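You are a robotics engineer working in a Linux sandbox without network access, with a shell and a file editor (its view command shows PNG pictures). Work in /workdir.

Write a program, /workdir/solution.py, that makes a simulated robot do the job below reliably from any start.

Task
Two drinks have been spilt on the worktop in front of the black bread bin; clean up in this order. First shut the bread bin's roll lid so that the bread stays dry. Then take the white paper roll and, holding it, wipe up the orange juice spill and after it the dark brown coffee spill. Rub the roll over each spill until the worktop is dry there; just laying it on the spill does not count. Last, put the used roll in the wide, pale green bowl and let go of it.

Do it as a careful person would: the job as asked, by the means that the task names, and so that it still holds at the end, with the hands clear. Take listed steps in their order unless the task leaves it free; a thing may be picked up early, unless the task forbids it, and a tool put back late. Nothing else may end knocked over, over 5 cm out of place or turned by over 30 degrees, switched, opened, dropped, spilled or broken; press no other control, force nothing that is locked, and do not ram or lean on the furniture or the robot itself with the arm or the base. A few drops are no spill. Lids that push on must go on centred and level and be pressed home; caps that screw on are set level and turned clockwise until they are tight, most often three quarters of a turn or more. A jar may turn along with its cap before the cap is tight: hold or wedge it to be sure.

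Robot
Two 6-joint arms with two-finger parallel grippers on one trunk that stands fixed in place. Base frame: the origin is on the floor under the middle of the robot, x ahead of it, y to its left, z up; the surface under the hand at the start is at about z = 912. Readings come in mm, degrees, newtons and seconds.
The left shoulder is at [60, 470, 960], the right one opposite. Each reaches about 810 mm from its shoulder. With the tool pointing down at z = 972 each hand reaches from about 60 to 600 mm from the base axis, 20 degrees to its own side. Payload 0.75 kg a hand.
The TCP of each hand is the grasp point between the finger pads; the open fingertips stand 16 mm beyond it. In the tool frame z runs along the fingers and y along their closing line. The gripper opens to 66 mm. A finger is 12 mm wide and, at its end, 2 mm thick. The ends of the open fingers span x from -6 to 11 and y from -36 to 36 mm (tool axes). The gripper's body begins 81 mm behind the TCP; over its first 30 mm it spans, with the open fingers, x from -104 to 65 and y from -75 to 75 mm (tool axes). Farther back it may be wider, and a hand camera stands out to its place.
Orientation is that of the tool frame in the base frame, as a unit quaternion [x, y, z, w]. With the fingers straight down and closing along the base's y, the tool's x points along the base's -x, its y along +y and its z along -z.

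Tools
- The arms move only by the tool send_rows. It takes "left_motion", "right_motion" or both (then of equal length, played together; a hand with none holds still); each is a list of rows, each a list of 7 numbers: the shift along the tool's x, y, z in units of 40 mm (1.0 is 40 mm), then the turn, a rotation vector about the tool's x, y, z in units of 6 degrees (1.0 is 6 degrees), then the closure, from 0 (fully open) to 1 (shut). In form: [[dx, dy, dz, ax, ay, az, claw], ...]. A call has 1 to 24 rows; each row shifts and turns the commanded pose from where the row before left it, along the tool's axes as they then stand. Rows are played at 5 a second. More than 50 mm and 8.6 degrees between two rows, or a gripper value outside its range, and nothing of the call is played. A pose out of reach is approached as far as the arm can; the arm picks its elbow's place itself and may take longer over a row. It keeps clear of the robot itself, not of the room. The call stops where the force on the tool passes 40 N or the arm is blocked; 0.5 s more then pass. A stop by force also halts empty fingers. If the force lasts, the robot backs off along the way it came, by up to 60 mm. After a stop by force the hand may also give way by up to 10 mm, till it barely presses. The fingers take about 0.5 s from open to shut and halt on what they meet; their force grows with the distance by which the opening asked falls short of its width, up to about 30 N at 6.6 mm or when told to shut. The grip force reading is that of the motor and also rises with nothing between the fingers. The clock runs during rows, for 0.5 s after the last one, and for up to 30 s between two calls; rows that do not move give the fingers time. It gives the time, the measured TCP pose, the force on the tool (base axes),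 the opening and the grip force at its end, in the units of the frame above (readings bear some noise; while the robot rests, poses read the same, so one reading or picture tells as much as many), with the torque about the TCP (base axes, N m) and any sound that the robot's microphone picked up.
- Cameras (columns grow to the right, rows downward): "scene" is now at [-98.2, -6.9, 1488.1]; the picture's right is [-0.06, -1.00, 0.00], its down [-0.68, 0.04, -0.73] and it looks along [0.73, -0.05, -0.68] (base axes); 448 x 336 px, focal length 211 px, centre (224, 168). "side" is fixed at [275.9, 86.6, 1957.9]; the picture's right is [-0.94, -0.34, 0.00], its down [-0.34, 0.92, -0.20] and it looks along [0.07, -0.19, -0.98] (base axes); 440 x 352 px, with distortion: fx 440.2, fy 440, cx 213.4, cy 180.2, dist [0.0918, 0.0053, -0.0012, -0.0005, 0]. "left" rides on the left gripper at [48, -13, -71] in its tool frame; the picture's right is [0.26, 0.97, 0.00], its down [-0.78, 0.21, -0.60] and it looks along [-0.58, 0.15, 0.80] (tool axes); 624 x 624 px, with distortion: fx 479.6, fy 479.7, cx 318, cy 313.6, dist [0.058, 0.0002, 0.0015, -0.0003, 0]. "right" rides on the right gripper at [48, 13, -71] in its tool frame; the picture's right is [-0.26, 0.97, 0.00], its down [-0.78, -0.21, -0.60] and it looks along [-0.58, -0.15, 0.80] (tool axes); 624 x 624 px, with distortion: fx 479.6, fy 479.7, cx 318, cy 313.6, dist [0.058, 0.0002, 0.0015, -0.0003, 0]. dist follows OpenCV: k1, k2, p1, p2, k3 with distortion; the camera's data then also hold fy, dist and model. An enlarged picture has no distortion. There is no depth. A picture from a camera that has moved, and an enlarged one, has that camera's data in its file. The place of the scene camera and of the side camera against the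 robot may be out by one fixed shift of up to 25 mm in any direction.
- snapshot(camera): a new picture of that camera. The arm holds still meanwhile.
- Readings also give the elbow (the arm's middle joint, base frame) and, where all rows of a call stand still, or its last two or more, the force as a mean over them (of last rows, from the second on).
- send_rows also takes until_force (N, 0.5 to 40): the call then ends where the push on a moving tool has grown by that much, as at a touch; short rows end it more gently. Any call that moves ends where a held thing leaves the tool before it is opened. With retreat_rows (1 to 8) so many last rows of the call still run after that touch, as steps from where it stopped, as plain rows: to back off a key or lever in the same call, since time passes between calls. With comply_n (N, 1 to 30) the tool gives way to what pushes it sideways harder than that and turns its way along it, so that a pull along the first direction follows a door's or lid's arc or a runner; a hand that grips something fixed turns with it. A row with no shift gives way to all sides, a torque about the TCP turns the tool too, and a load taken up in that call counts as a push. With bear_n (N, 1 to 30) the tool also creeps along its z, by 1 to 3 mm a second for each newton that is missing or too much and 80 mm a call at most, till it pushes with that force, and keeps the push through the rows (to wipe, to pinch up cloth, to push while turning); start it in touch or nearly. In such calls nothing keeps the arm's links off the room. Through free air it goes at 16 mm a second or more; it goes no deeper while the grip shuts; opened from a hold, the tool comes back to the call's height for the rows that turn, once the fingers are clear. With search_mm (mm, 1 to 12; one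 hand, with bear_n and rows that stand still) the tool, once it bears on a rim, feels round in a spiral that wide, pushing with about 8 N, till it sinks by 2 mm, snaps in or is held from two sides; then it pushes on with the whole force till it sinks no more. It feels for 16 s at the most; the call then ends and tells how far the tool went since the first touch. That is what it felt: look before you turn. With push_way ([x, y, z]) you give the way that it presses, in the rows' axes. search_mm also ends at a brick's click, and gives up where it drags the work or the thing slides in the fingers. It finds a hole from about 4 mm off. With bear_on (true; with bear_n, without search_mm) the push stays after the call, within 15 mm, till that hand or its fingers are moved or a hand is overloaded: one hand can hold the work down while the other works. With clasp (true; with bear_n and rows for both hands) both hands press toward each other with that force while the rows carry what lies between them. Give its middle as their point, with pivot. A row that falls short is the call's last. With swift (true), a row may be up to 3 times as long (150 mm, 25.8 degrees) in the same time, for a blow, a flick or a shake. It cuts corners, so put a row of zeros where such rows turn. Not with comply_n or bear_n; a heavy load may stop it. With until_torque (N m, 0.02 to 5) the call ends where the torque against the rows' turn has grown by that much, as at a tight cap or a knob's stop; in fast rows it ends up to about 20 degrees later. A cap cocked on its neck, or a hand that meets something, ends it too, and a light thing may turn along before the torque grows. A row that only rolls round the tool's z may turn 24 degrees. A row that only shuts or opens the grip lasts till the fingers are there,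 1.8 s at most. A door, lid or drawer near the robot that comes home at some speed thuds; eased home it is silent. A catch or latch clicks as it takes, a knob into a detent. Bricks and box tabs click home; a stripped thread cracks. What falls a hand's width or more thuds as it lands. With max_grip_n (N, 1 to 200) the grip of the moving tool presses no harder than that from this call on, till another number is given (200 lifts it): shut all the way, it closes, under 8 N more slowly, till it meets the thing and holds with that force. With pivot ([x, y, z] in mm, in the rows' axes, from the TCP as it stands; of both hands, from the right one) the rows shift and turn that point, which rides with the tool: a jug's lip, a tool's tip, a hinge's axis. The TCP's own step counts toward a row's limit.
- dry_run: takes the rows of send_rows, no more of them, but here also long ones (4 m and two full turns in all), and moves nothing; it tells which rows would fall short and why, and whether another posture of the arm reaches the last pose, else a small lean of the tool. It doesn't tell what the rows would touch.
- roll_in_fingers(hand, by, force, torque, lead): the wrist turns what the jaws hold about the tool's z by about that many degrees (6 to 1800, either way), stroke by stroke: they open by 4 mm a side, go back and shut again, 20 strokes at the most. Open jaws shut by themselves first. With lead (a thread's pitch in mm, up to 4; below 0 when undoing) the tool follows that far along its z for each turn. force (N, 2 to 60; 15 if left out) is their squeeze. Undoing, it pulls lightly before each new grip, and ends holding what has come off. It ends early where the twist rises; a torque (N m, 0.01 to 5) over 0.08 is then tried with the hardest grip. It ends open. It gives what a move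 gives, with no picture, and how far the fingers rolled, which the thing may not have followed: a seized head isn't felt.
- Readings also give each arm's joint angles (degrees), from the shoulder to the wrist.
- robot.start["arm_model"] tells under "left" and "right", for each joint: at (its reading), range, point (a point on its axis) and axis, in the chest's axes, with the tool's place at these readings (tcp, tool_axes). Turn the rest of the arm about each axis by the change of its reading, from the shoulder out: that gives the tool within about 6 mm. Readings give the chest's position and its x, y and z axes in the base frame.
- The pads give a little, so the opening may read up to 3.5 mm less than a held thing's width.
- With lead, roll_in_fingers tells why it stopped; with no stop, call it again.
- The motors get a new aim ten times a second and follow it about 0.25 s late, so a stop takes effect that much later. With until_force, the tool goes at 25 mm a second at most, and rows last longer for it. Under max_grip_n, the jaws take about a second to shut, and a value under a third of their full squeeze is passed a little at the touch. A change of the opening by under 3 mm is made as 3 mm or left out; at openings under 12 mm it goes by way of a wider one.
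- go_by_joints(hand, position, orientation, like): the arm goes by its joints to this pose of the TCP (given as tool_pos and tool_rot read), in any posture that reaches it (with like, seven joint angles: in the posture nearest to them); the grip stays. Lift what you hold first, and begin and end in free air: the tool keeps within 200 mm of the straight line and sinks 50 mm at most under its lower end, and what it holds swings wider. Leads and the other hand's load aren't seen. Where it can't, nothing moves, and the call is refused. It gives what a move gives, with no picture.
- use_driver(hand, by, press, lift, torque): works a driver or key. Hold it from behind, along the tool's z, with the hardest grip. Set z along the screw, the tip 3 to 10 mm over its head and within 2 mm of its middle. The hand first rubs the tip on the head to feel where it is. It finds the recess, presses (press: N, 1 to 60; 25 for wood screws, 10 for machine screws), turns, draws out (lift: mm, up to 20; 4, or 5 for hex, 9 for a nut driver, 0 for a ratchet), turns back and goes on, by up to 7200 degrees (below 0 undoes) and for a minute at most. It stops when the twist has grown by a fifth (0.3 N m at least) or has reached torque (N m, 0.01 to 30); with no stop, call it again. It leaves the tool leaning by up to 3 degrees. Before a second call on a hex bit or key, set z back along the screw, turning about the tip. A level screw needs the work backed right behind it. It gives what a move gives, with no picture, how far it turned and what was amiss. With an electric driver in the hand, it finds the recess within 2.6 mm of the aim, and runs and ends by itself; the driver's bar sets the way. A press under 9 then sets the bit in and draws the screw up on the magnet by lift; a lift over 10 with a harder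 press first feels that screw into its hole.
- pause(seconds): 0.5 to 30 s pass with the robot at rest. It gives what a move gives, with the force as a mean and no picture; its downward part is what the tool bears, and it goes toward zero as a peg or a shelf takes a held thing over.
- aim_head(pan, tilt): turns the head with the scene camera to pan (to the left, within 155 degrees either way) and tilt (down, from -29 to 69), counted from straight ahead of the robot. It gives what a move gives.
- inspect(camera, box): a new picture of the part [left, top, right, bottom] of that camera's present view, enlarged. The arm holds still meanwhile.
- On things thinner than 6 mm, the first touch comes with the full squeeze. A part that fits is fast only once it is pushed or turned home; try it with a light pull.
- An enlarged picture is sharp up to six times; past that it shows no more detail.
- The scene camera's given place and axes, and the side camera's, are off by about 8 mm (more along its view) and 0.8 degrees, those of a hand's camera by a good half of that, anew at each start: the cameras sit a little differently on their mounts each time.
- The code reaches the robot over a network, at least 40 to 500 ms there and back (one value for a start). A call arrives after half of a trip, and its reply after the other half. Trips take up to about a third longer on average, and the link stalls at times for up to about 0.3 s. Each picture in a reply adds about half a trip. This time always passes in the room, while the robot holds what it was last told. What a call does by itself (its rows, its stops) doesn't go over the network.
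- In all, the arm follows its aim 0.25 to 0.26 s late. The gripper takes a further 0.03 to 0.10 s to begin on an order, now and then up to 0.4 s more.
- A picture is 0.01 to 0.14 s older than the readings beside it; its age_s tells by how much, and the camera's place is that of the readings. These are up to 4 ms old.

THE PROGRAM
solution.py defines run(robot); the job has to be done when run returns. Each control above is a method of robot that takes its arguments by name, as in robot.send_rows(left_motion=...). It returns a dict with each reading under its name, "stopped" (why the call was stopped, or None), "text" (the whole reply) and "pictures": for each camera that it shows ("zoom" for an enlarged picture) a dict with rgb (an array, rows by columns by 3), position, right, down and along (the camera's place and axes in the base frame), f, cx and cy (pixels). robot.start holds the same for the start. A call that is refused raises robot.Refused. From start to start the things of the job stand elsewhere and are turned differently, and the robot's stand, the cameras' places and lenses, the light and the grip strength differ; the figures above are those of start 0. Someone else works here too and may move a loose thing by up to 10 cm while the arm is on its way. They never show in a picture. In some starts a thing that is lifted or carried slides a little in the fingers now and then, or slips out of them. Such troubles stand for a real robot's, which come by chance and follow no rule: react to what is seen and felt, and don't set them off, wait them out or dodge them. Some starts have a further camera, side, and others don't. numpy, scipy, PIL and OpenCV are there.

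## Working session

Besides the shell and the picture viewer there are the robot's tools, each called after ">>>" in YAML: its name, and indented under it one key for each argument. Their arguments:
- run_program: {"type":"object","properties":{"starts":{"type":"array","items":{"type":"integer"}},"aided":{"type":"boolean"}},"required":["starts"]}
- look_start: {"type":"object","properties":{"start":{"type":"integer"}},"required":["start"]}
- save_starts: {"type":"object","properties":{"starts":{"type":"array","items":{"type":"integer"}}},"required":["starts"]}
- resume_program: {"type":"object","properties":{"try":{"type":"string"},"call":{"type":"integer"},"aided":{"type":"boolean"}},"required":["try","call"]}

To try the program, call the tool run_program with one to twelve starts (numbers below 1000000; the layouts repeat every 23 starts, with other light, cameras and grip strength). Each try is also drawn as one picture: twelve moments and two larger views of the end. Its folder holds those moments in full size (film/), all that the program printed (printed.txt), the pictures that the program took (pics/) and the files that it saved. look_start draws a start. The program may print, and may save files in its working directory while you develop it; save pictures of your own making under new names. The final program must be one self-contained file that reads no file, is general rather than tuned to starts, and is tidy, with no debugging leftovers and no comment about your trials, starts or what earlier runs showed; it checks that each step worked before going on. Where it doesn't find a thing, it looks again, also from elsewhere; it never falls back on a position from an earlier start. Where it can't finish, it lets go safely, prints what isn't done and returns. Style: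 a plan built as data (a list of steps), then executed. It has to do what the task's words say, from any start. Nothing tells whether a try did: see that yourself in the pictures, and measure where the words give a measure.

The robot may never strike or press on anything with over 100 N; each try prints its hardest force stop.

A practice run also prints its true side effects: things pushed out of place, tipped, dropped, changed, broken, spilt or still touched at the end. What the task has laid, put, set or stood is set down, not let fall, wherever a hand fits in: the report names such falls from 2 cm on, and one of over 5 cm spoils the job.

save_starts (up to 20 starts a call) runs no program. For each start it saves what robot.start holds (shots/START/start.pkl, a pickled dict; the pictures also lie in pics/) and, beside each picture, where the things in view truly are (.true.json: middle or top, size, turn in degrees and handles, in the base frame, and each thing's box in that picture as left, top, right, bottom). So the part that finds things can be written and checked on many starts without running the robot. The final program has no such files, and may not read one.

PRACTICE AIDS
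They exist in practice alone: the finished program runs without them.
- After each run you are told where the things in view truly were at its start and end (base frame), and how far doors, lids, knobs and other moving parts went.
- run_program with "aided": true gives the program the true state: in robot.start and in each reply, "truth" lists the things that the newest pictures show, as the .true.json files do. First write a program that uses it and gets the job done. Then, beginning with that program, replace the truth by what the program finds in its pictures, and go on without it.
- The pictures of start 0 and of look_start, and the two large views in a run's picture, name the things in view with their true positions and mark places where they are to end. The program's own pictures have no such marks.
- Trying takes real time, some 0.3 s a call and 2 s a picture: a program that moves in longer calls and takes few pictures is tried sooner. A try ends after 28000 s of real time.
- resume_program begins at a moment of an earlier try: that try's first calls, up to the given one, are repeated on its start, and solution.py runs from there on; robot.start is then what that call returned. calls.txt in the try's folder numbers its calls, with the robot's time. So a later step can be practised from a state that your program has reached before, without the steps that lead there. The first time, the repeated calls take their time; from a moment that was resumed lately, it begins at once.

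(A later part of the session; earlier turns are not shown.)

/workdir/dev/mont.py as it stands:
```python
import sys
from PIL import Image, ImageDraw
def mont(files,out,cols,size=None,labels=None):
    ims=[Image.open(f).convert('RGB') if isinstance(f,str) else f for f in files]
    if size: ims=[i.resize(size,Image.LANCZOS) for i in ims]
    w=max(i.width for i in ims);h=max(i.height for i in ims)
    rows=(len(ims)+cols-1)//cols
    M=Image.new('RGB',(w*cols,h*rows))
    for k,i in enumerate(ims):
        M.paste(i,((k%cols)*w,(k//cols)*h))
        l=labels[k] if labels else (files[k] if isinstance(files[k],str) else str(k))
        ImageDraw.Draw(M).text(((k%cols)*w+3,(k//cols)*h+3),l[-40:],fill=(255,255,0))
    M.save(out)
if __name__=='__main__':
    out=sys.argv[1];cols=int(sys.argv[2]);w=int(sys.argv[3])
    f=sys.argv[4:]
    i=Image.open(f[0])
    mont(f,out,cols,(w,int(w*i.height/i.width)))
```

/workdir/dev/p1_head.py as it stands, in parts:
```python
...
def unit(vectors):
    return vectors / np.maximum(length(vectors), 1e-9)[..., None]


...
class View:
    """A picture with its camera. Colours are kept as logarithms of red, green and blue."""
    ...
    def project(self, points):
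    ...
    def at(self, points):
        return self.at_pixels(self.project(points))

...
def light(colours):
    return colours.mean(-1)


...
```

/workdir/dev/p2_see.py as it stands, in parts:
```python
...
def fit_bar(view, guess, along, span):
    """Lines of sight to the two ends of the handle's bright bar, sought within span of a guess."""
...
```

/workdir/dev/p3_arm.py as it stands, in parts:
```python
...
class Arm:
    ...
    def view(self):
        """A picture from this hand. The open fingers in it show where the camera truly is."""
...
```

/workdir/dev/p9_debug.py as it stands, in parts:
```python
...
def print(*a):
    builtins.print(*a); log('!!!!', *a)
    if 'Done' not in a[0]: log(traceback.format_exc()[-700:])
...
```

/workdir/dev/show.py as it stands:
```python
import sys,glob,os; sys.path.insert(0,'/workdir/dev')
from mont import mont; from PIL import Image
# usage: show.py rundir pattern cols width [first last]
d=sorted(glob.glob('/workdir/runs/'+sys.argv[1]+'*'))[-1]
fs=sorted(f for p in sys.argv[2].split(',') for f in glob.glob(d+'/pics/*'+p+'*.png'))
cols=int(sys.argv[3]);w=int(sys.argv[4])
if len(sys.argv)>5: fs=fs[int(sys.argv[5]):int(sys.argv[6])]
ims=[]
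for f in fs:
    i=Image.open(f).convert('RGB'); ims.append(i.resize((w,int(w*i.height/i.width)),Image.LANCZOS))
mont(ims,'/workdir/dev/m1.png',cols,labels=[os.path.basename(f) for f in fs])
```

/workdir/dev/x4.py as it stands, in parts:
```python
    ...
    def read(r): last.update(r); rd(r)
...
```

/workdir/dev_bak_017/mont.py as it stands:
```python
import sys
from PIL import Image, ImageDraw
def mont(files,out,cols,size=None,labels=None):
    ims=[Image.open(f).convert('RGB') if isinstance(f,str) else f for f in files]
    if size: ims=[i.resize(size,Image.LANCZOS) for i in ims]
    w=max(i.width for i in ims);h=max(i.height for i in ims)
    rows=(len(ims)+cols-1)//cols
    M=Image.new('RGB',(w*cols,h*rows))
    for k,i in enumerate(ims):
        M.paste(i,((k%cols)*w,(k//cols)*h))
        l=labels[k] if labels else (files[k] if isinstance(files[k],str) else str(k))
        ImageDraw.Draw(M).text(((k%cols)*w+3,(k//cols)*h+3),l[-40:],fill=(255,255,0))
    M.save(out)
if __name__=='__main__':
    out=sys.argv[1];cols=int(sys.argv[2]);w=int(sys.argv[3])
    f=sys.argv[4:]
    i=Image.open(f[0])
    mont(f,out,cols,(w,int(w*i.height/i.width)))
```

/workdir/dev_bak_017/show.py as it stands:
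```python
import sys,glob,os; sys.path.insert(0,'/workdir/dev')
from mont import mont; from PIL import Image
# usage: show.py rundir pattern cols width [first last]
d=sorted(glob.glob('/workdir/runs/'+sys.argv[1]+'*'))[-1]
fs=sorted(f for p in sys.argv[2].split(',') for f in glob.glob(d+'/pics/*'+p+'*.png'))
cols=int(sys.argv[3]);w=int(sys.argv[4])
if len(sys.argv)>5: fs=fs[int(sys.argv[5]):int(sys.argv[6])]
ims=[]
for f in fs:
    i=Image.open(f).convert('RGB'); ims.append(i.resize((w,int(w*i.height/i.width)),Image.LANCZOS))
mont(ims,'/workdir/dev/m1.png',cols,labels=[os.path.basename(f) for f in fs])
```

View /workdir/dev/m1.png

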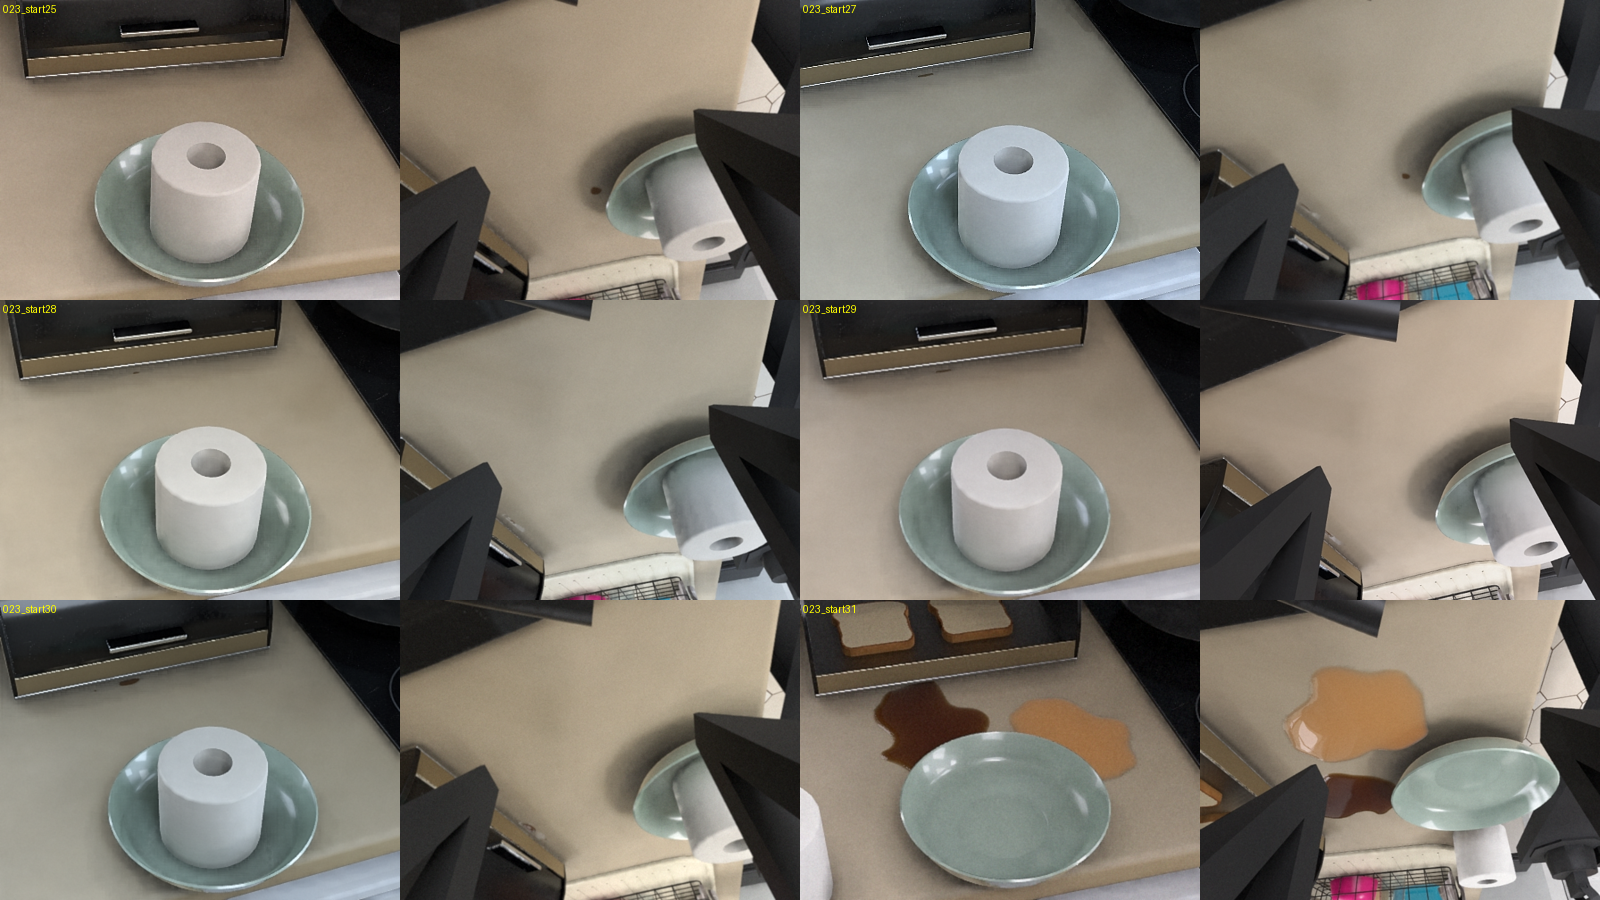

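```bash
cd /workdir && python3 dev/lg.py 023_start31 9 42 | cut -c1-100 | grep -v "recover\|run_path\| l "; python3 dev/lg.py 023_start25 13 26 | cut -c1-100; python3 dev/show.py 023_start31 right,zoom 4 400 3 7
```

```text
 9 t[362 62 962]0,86 p[390 -170 935]0,0
< look_round off [0 0] z bowl [389 -178] front [657 -180] 1 {j11176 c12000} 
> map_juice 0 
> look_under_rim right juice 
 10 r 13 tcp [468 -490 1111] aim [469 -488 1117] F [-19 4 -11] gap 66.0 
< align_with_map [529 -314 912] -5 [-8 -3 -23] 
 12 r 13 tcp [305 -470 1185] aim [300 -470 1190] F [10 -2 9] gap 66.0 
 13 r 0 tcp [305 -470 1185] aim [300 -470 1190] F [8 -1 4] gap 66.0 
< map_juice off [0 0] z bowl [389 -178] front [657 -180] 1 {j15768 c12000} 
> shut_lid 0 
< handle_angle 57 
 15 r 15 tcp [620 -175 1136] aim [621 -173 1147] F [-17 -11 -6] gap 66.0 
 17 r 7 tcp [682 -191 1105] aim [683 -193 1116] F [-26 -11 -9] gap 0.0 
 18 r 2 tcp [684 -193 1115] aim [684 -195 1127] F [-27 -11 -11] gap 0.0 
 19 r 5 tcp [699 -193 1095] aim [700 -194 1108] F [-25 -10 -7] gap 0.0 
 20 r 15 tcp [648 -195 1030] aim [615 -196 1001] F [23 10 3] gap 0.0 
 21 r 14 tcp [616 -197 976] aim [615 -196 1001] F [17 8 0] gap 0.0 
 22 r 6 tcp [582 -197 1002] aim [578 -197 1027] F [17 9 -1] gap 0.0 
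 23 r 16 tcp [305 -469 1184] aim [300 -470 1190] F [7 0 4] gap 66.0 
 24 r 0 tcp [304 -470 1184] aim [300 -470 1190] F [5 -1 0] gap 66.0 
< handle_angle 57 
!!!! shut the bread bin: the lid is still open 
 26 r 1 tcp [304 -470 1184] aim [300 -470 1190] F [5 -1 -0] gap 66.0 
 27 r 0 tcp [304 -470 1184] aim [300 -470 1190] F [5 -1 1] gap 66.0 
> shut_lid 1 
< handle_angle 57 
 31 r 14 tcp [592 -178 1135] aim [593 -175 1148] F [-14 -10 -6] gap 66.0 
 33 r 8 tcp [672 -193 1101] aim [673 -194 1113] F [-23 -9 -8] gap 0.0 
 34 r 2 tcp [674 -195 1112] aim [674 -196 1124] F [-26 -10 -10] gap 0.0 
 35 r 5 tcp [689 -194 1093] aim [690 -195 1105] F [-26 -10 -7] gap 0.0 
 36 r 14 tcp [642 -196 1032] aim [606 -197 1001] F [22 10 1] gap 0.0 
 37 r 14 tcp [608 -198 979] aim [606 -197 1001] F [15 8 1] gap 0.0 
 38 r 6 tcp [573 -198 1001] aim [569 -198 1027] F [17 8 -2] gap 0.0 
 39 r 15 tcp [305 -468 1183] aim [300 -470 1190] F [6 1 3] gap 66.0 
 40 r 0 tcp [304 -469 1183] aim [300 -470 1190] F [8 1 4] gap 66.0 
< handle_angle 57 
!!!! shut the bread bin: the lid is still open 
 42 r 1 tcp [304 -469 1183] aim [300 -470 1190] F [7 0 4] gap 66.0 
 13 r 0 tcp [304 -471 1186] aim [300 -470 1190] F [9 -1 11] gap 65.9 
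< map_juice off [0 0] z bowl [392 -153] front [659 -166] -1 {j15136 c11332} 
> shut_lid 0 
 14 t[366 52 962]0,174 p[397 -162 935]0,83
< handle_angle 57 
 15 r 16 tcp [626 -168 1135] aim [625 -165 1148] F [-17 -11 -5] gap 65.9 
 17 r 9 tcp [713 -193 1115] aim [715 -194 1119] F [-26 -10 -4] gap 0.0 
 18 r 1 tcp [717 -193 1112] aim [718 -195 1123] F [-30 -11 -10] gap 0.0 
 19 r 1 tcp [717 -193 1117] aim [716 -196 1129] F [-31 -12 -11] gap 0.0 
 20 r 5 tcp [730 -194 1109] aim [732 -196 1111] F [-31 -10 -7] gap 0.0 
 21 r 15 tcp [677 -193 1049] aim [647 -194 1006] F [18 8 9] gap 0.0 
 22 r 14 tcp [650 -195 998] aim [647 -194 1006] F [18 8 8] gap 0.0 ['heard: thud'] 
 23 r 6 tcp [614 -195 1003] aim [610 -194 1032] F [20 9 -0] gap 0.0 
 24 r 16 tcp [305 -469 1184] aim [300 -470 1190] F [9 1 9] gap 65.7 
 25 r 0 tcp [304 -470 1184] aim [300 -470 1190] F [6 -0 1] gap 65.7 
< handle_angle 9 
< shut_lid off [1 -1] z bowl [392 -153] front [658 -167] -0 {j15136 c11332} 
> take_roll 0 
```

View /workdir/dev/m1.png

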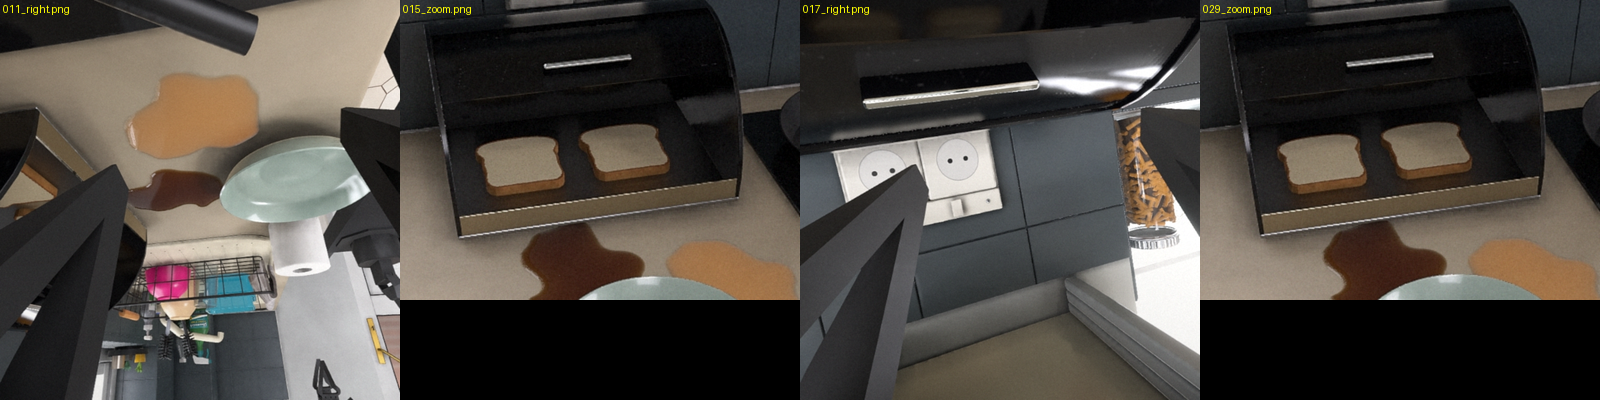

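```bash
cd /workdir && cat > dev/t20.py <<'EOF'
import sys,glob,json,os,re
sys.path.insert(0,'/workdir/dev')
exec(open('/workdir/dev/p1_head.py').read()+open('/workdir/dev/p2_see.py').read())
from PIL import Image, ImageDraw
from mont import mont
np.set_printoptions(precision=0,suppress=True)
def load(f):
    p=json.load(open(f[:-3]+'json')); p=p.get('camera',p) if isinstance(p.get('camera'),dict) else p; p['rgb']=np.array(Image.open(f).convert('RGB')); return p
def cases():
    for d in sorted(glob.glob('/workdir/runs/0[12]*')):
        for f in sorted(glob.glob(d+'/pics/*right.png')):
            if not os.path.exists(f[:-3]+'json'): continue
            p=load(f); a=np.array(p['along']); e=np.array(p['position'])
            if e[0]>440 and 1080<e[2]<1200 and a[0]>0.75 and a[2]>-0.3:
                n=int(d.split('start')[-1])%23
                t=json.load(open(f'/workdir/shots/{n}/pics/000_scene.true.json')); t=t if isinstance(t,list) else t.get('things',t)
                lid=[x for x in t if x['name']=='bread bin roll'][0]['centre']
                yield f,p,np.array([lid[0]-7-169*np.cos(np.radians(57.5)),lid[1],942+169*np.sin(np.radians(57.5))])
if __name__=='__main__':
    ims=[];lab=[];seen=set()
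    for f,p,true in cases():
        if int(f.split('/')[3][:3])<14: continue
        v=View(p); along=np.array([0,1.,0])
        try: s=fit_bar(v,true+[-5,-5,8],along,30)
        except Trouble as e: print(f,e); continue
        r=np.linalg.lstsq(s.T*[-1,1],100*along,rcond=None)[0]; h=v.eye+r@s/2
        print(f[14:],h-true,r)
        k=f.split('/')[3].split('_')[1]
        if k in seen and k!='start31': continue
        seen.add(k)
        im=Image.fromarray(p['rgb']); dr=ImageDraw.Draw(im); q=v.project(v.eye+100*s)
        for x,y in q: dr.ellipse([x-4,y-4,x+4,y+4],outline='red')
        c=q.mean(0); ims.append(im.crop((0,int(c[1])-80,624,int(c[1])+70)).resize((500,120))); lab.append(k)
    mont(ims,'/workdir/dev/m1.png',3,labels=lab)
EOF
python3 dev/t20.py
```

```text
014_start0/pics/017_right.png [-4. 12.  5.] [178. 200.]
017_start0/pics/017_right.png [-4. 12.  5.] [178. 200.]
018_start0/pics/017_right.png [-3. 12.  4.] [179. 201.]
022_start24/pics/017_right.png [ -0. -10.  -4.] [196. 196.]
022_start26/pics/017_right.png [7. 2. 5.] [202. 214.]
022_start41/pics/018_right.png [-4.  1.  2.] [174. 182.]
023_start25/pics/018_right.png [-9. -1. 12.] [179. 185.]
023_start27/pics/017_right.png [-10.   4.   7.] [178. 182.]
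023_start28/pics/017_right.png [-4. -4. -1.] [208. 218.]
023_start29/pics/018_right.png [13. -0.  1.] [217. 225.]
023_start30/pics/017_right.png [  5. -10.  -0.] [224. 221.]
023_start31/pics/017_right.png [-44.  12.   9.] [151. 169.]
023_start31/pics/038_right.png [-44.  10.   6.] [178. 196.]
023_start31/pics/058_right.png [-37.   8.   3.] [195. 216.]
023_start31/pics/078_right.png [-45.   7.   6.] [187. 212.]
```

View /workdir/dev/m1.png

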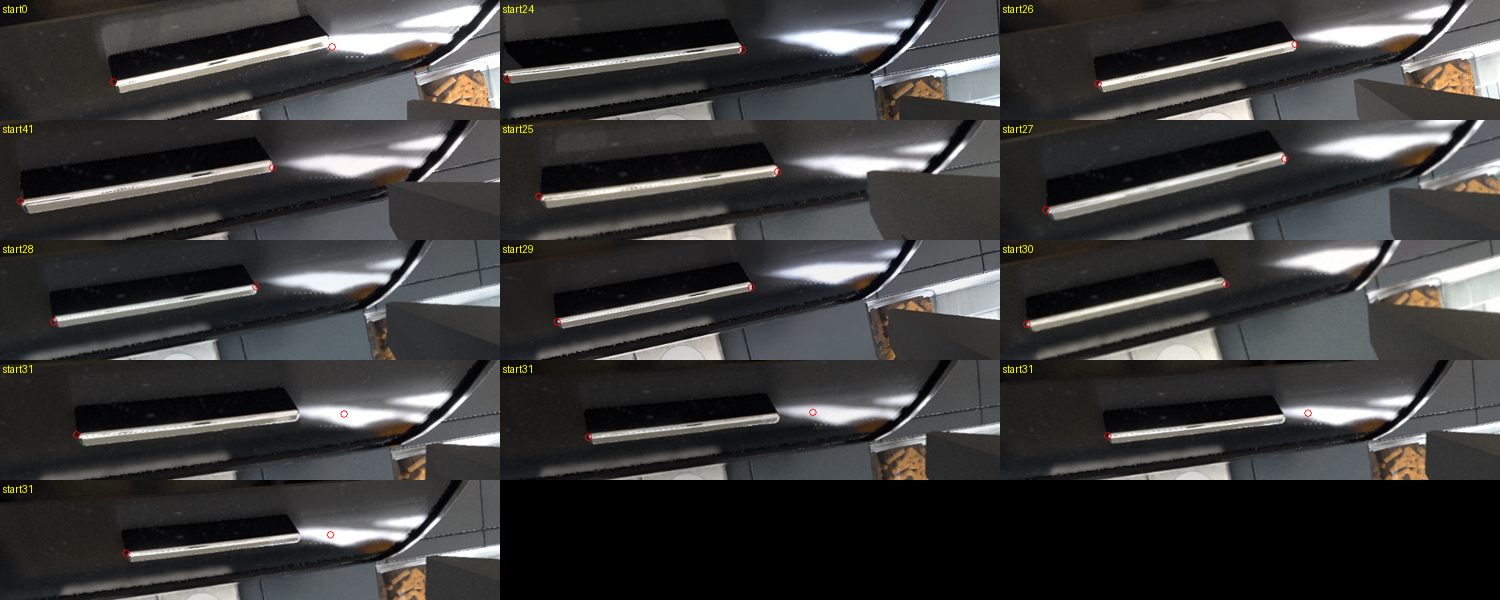

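```bash
cd /workdir && cat > dev/t21.py <<'EOF'
from t20 import *
def fit_bar2(view, guess, along, span, side, c1, c2):
    across = unit(np.cross(along, guess - view.eye))
    ticks, rows = np.arange(-110, 110, 0.5), np.arange(-span - side, span + side, 1.0)
    best = (0.0, None)
    for slant in np.radians(np.arange(-7, 7.1, 1)):
        chart = guess + ticks[:, None] * (along + slant * across) + rows[:, None, None] * across
        shade = np.nan_to_num(light(view.at(chart)), nan=4.0)
        bar, below, above = ndimage.maximum_filter1d(shade, 3, axis=0)[side:-side], shade[:-2*side], shade[2*side:]
        ridge = np.minimum(bar - (below + above) / 2 - c1, bar - np.maximum(below, above) - c2)
        total = np.cumsum(np.clip(ridge, -0.6, 0.4), axis=1)
        gain = total - np.minimum.accumulate(total, axis=1)
        row, last = np.unravel_index(gain.argmax(), gain.shape)
        first = total[row, :last + 1].argmin()
        if gain[row, last] > best[0]:
            best = (gain[row, last], chart[row + side, [first, last]], np.percentile((bar-(below+above)/2)[row,first:last],[5,50]), np.percentile((bar-np.maximum(below,above))[row,first:last],[5,50]))
    return best
cs=[c for c in cases() if int(c[0].split('/')[3][:3])>=18 or '014' in c[0]]
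along=np.array([0,1.,0])
for side,c1,c2 in ((7,1.2,.5),(4,1.2,.5),(4,1.2,.9),(5,1.4,.9),(4,1.5,1.0),(3,1.2,.7)):
    out=[];q=[]
    for f,p,true in cs:
        v=View(p); b=fit_bar2(v,true+[-5,-5,8],along,30,side,c1,c2); s=unit(b[1]-v.eye)
        r=np.linalg.lstsq(s.T*[-1,1],100*along,rcond=None)[0]; out.append((v.eye+r@s/2-true)[0]); q.append([*b[2],*b[3]])
    print(side,c1,c2,np.array(out),np.min(q,0).round(2).tolist())
EOF
cd dev && python3 t21.py
```

```text
7 1.2 0.5 [ -4.  -3.  -0.   7.  -4.  -9. -10.  -4.  13.   5. -44. -44. -37. -45.] [1.24, 1.95, 0.79, 1.52]
4 1.2 0.5 [  0.   0.  -0.   8.  -4.  -8. -10.  -3.  13.   6.  -7.  -6.  -5.  -3.] [1.63, 1.88, 1.18, 1.44]
4 1.2 0.9 [  0.   0.  -0.   8.  -4.  -8. -10.  -3.  13.   6.  -7.  -5.  -5.  -3.] [1.63, 1.88, 1.18, 1.44]
5 1.4 0.9 [ 3.  4. -0.  9. -3. -7. -9. -1. 13.  6. -6. -6. -4. -4.] [1.73, 1.89, 1.27, 1.47]
4 1.5 1.0 [ 2.  2.  1. 10. -3. -7. -8. -0. 13.  7. -6. -5. -3. -3.] [1.64, 1.88, 1.19, 1.45]
3 1.2 0.7 [167. 151.  -0.   9.  -1.  13.  45. 162.  13.  17.  -7.  -6.  27.   9.] [1.19, 1.3, 0.66, 0.87]
```

```bash
cd /workdir && python3 dev/lg.py 023_start27 136 190 | cut -c1-105 | grep -v "recover\|run_path\| l \|ease_bowl" | awk 'NR<6 || !/ r 2[34] B/' ; grep "inspect" runs/023_start27/log.txt | sed -E "s/^ +([0-9]+) .*'bread ', (\[[^]]*\]).*/\2 \1/" | uniq -w 22 | tr '\n' ' '; echo; grep "inspect" runs/023_start25/log.txt | sed -E "s/^ +([0-9]+) .*'bread ', (\[[^]]*\], [-0-9.]+).*/\2 \1/" | uniq -w 27 | tr '\n' ' '; grep "align_with\|< look_under" runs/023_start2[57]/log.txt | cut -c1-200
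```

```text
 136 r 21 B tcp [460 -353 1012] aim [462 -351 1012] F [-15 -8 8] gap 29.3 ['stops so far: 1 the hardest a
< rub off [-10 -5] z 1012 bowl [343 -204] front [618 -216] 0 {j0 c12776} 
 137 r 12 B tcp [472 -415 1012] aim [470 -411 1012] F [-4 -6 6] gap 29.3 ['stops so far: 1 the hardest at
 138 t[465 -382 963]1,98 p[335 -213 935]0,1
< fit_roll [467 -367] 3 
< check_spill [9206] off [-6 -16] z 1012 bowl [343 -204] front [618 -216] 0 {j0 c12776} 
 139 r 13 B tcp [517 -329 1013] aim [516 -261 1012] F [-15 -10 8] gap 29.3 ['stops so far: 1 the hardest 
 140 r 12 B tcp [516 -255 1013] aim [516 -261 1012] F [4 5 22] gap 29.3 ['stops so far: 1 the hardest at 
 141 t[507 -224 963]1,100 p[335 -213 935]0,1
< fit_roll [512 -224] -3 
< check_spill [9030] off [-6 -16] z 1013 bowl [342 -204] front [618 -216] 0 {j0 c12776} 
< wipe off [-6 -16] z 1013 bowl [342 -204] front [618 -216] 0 {j0 c12776} 
> wipe 0 
 142 r 3 B tcp [521 -252 1012] aim [523 -252 1013] F [-14 -6 6] gap 29.3 ['stops so far: 1 the hardest at
> look_under_rim left coffee 
 144 t[506 -223 963]1,113 p[335 -213 935]0,1
< align_with_map [548 -168 912] 1 [-8 -14 -5] 
< fit_roll [511 -221] -3 
< check_spill [9035] off [-6 -2] z 1012 bowl [342 -204] front [618 -216] 0 {j0 c13032} 
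> rub coffee [3258] 6 
 147 r 6 B tcp [559 -227 1012] aim [561 -224 1012] F [-25 -13 9] gap 29.3 ['stops so far: 1 the hardest a
 159 r 22 B tcp [489 -144 1012] aim [561 -224 1012] F [7 12 16] gap 29.3 ['stops so far: 1 the hardest at
 160 r 22 B tcp [560 -229 1012] aim [561 -224 1012] F [-26 -16 3] gap 29.0 ['stops so far: 1 the hardest 
< rub off [-6 -2] z 1012 bowl [342 -204] front [618 -216] 0 {j0 c444} 
 161 r 13 B tcp [562 -302 1012] aim [559 -380 1012] F [-17 6 0] gap 29.3 ['stops so far: 1 the hardest at
 162 r 12 B tcp [557 -382 1012] aim [559 -380 1012] F [-18 -3 -4] gap 29.6 ['stops so far: 1 the hardest 
 163 t[542 -353 963]1,113 p[335 -213 935]0,1
< fit_roll [553 -352] 0 
< check_spill [9685] off [-7 -2] z 1012 bowl [342 -204] front [620 -216] 0 {j0 c280} 
 165 r 16 B tcp [567 -283 1012] aim [514 -154 1012] F [-21 -21 12] gap 29.3 ['stops so far: 1 the hardest
 166 r 15 B tcp [568 -275 1012] aim [514 -154 1012] F [15 9 7] gap 29.3 ['stops so far: 2 the hardest at 
!!!! wipe up the coffee: stopped: stopped in row 3 (right hand): the force on the tool passed its limit a
> wipe 1 
 167 r 2 B tcp [565 -277 1012] aim [562 -274 1012] F [18 7 5] gap 29.3 ['stops so far: 2 the hardest at 4
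 168 t[548 -249 963]1,113 p[335 -213 935]0,1
< fit_roll [561 -249] 0 
< check_spill [9466] off [-13 -2] z 1012 bowl [342 -204] front [626 -216] -1 {j0 c304} 
 170 r 18 B tcp [517 -166 1013] aim [508 -154 1012] F [13 2 13] gap 29.0 ['stops so far: 2 the hardest at
 171 r 13 B tcp [479 -177 1013] aim [473 -171 1013] F [18 10 10] gap 29.3 ['stops so far: 2 the hardest a
 172 r 5 B tcp [505 -160 1013] aim [508 -154 1013] F [-16 -11 -0] gap 29.3 ['stops so far: 2 the hardest 
 173 t[489 -133 962]1,113 p[323 -218 935]0,2
< fit_roll [494 -138] 3 
 174 t[489 -132 962]1,113 p[323 -218 935]0,2
< check_spill [8813] off [-13 0] z 1013 bowl [333 -209] front [626 -216] -0 {j0 c304} 
> rub coffee [11] 4 
 175 r 5 B tcp [490 -180 1013] aim [488 -179 1013] F [15 12 13] gap 29.3 ['stops so far: 2 the hardest at
 176 r 19 B tcp [473 -155 1013] aim [488 -179 1013] F [6 -1 14] gap 29.0 ['stops so far: 2 the hardest at
 177 r 18 B tcp [483 -169 1013] aim [488 -179 1013] F [6 10 13] gap 29.3 ['stops so far: 2 the hardest at
 178 r 18 B tcp [491 -184 1013] aim [488 -179 1013] F [2 1 4] gap 29.3 ['stops so far: 2 the hardest at 4
< rub off [-13 0] z 1013 bowl [333 -209] front [626 -216] -0 {j0 c260} 
> rub_along_bin coffee [65] 9 
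 179 r 13 B tcp [547 -244 1012] aim [552 -249 1013] F [-17 -1 10] gap 29.3 ['stops so far: 2 the hardest 
 180 r 22 B tcp [568 -235 1013] aim [548 -249 1012] F [12 13 12] gap 29.0 ['stops so far: 2 the hardest a
 181 r 22 B tcp [567 -241 1013] aim [548 -249 1012] F [15 10 12] gap 29.0 ['stops so far: 2 the hardest a
 182 r 21 B tcp [567 -240 1013] aim [548 -249 1012] F [4 4 6] gap 29.0 ['stops so far: 2 the hardest at 4
 183 r 21 B tcp [566 -241 1013] aim [548 -249 1012] F [-13 -5 -1] gap 29.0 ['stops so far: 2 the hardest 
 184 r 21 B tcp [566 -241 1013] aim [548 -249 1012] F [-19 -8 -4] gap 29.0 ['stops so far: 2 the hardest 
 185 r 21 B tcp [552 -255 1013] aim [548 -249 1012] F [20 6 11] gap 29.3 ['stops so far: 2 the hardest at
< rub_along_bin off [-13 0] z 1013 bowl [333 -209] front [626 -216] -0 {j0 c260} 
 186 r 21 B tcp [544 -384 1014] aim [548 -375 1013] F [-15 -1 -4] gap 29.3 ['stops so far: 2 the hardest 
 187 t[530 -353 965]4,111 p[323 -218 935]0,2
< fit_roll [543 -353] 3 
< check_spill [9663] off [-14 0] z 1014 bowl [331 -209] front [626 -216] -0 {j0 c36} 
> rub coffee [0] 4 
< rub off [-14 0] z 1014 bowl [331 -209] front [626 -216] -0 {j0 c36} 
> rub_along_bin coffee [9] 12 
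 189 r 17 B tcp [554 -262 1013] aim [552 -247 1014] F [-11 -10 9] gap 29.3 ['stops so far: 2 the hardest 
 190 r 21 B tcp [568 -234 1012] aim [548 -247 1013] F [14 8 9] gap 29.3 ['stops so far: 3 the hardest at 
!!!! wipe up the coffee: stopped: stopped in row 10 (right hand): the force on the tool passed its limit 
> wipe 2 
[772.0, -225.0, 1076.0] 7 [670.0, -225.0, 1037.0] 25 [673.0, -226.0, 1037.0] 163 [679.0, -180.0, 1037.0] 168 [680.0, -180.0, 1038.0] 217 [679.0, -180.0, 1037.0] 223 
[822.0, -175.0, 1076.0], 48.0 7 [720.0, -175.0, 1037.0], -0.0 26 [723.0, -173.0, 1037.0], -0.0 207 [724.0, -173.0, 1037.0], -0.0 226 [731.0, -172.0, 1042.0], 3.0 235 runs/023_start25/log.txt:< align_with_map [ 520.9 -296.9  912. ] -1.0 [ 15. -17.   2.]
runs/023_start25/log.txt:< look_under_rim None off [0. 0.] z None bowl [ 392.3 -153.2] front [ 659.8 -166. ] -1.1 {'juice': 15136, 'coffee': 11332}
runs/023_start25/log.txt:< align_with_map [ 594.4 -112.7  912. ] 6.0 [-18.7  10.8   9. ]
runs/023_start25/log.txt:< look_under_rim None off [9.2 0. ] z 1014.7 bowl [ 388.3 -147.7] front [ 658.8 -167.3] -1.0 {'juice': 16, 'coffee': 12604}
runs/023_start27/log.txt:< align_with_map [ 487.8 -347.1  912. ] -2.0 [-16.1 -18.1 -11. ]
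runs/023_start27/log.txt:< look_under_rim None off [0. 0.] z None bowl [ 348.1 -211.9] front [ 619.4 -216. ] 0.5 {'juice': 14912, 'coffee': 12776}
runs/023_start27/log.txt:< align_with_map [ 548.7 -168.2  912. ] 1.0 [ -8.  -14.1  -5. ]
runs/023_start27/log.txt:< look_under_rim None off [ -6.  -16.3] z 1013.4 bowl [ 342.6 -204.9] front [ 618.3 -216.2] 0.4 {'juice': 0, 'coffee': 13684}
```

```bash
cd /workdir && python3 - <<'EOF'
import sys,glob,os; sys.path.insert(0,'/workdir/dev')
from mont import mont; from PIL import Image
ims=[];lab=[]
for d,mi,li in (('023_start25',(0,1,2,-8,-1),(0,-1)),('023_start27',(0,2,3,-16,-1),(0,-1))):
    ms=sorted(glob.glob(f'runs/{d}/map_*.png')); ls=sorted(glob.glob(f'runs/{d}/pics/*left.png'))
    ls=[l for l in ls if not os.path.basename(l).startswith('00')]
    for i in mi[2:]: ims.append(Image.open(ms[i]).convert('RGB').crop((40,20,240,200)).resize((320,288),Image.NEAREST)); lab.append(d[4:]+ms[i][-8:-4])
    for i in li: ims.append(Image.open(ls[i]).convert('RGB').crop((60,60,580,528)).resize((320,288))); lab.append(ls[i][-12:])
mont(ims,'dev/m1.png',5,labels=lab)
EOF
```

```text
(no output)
```

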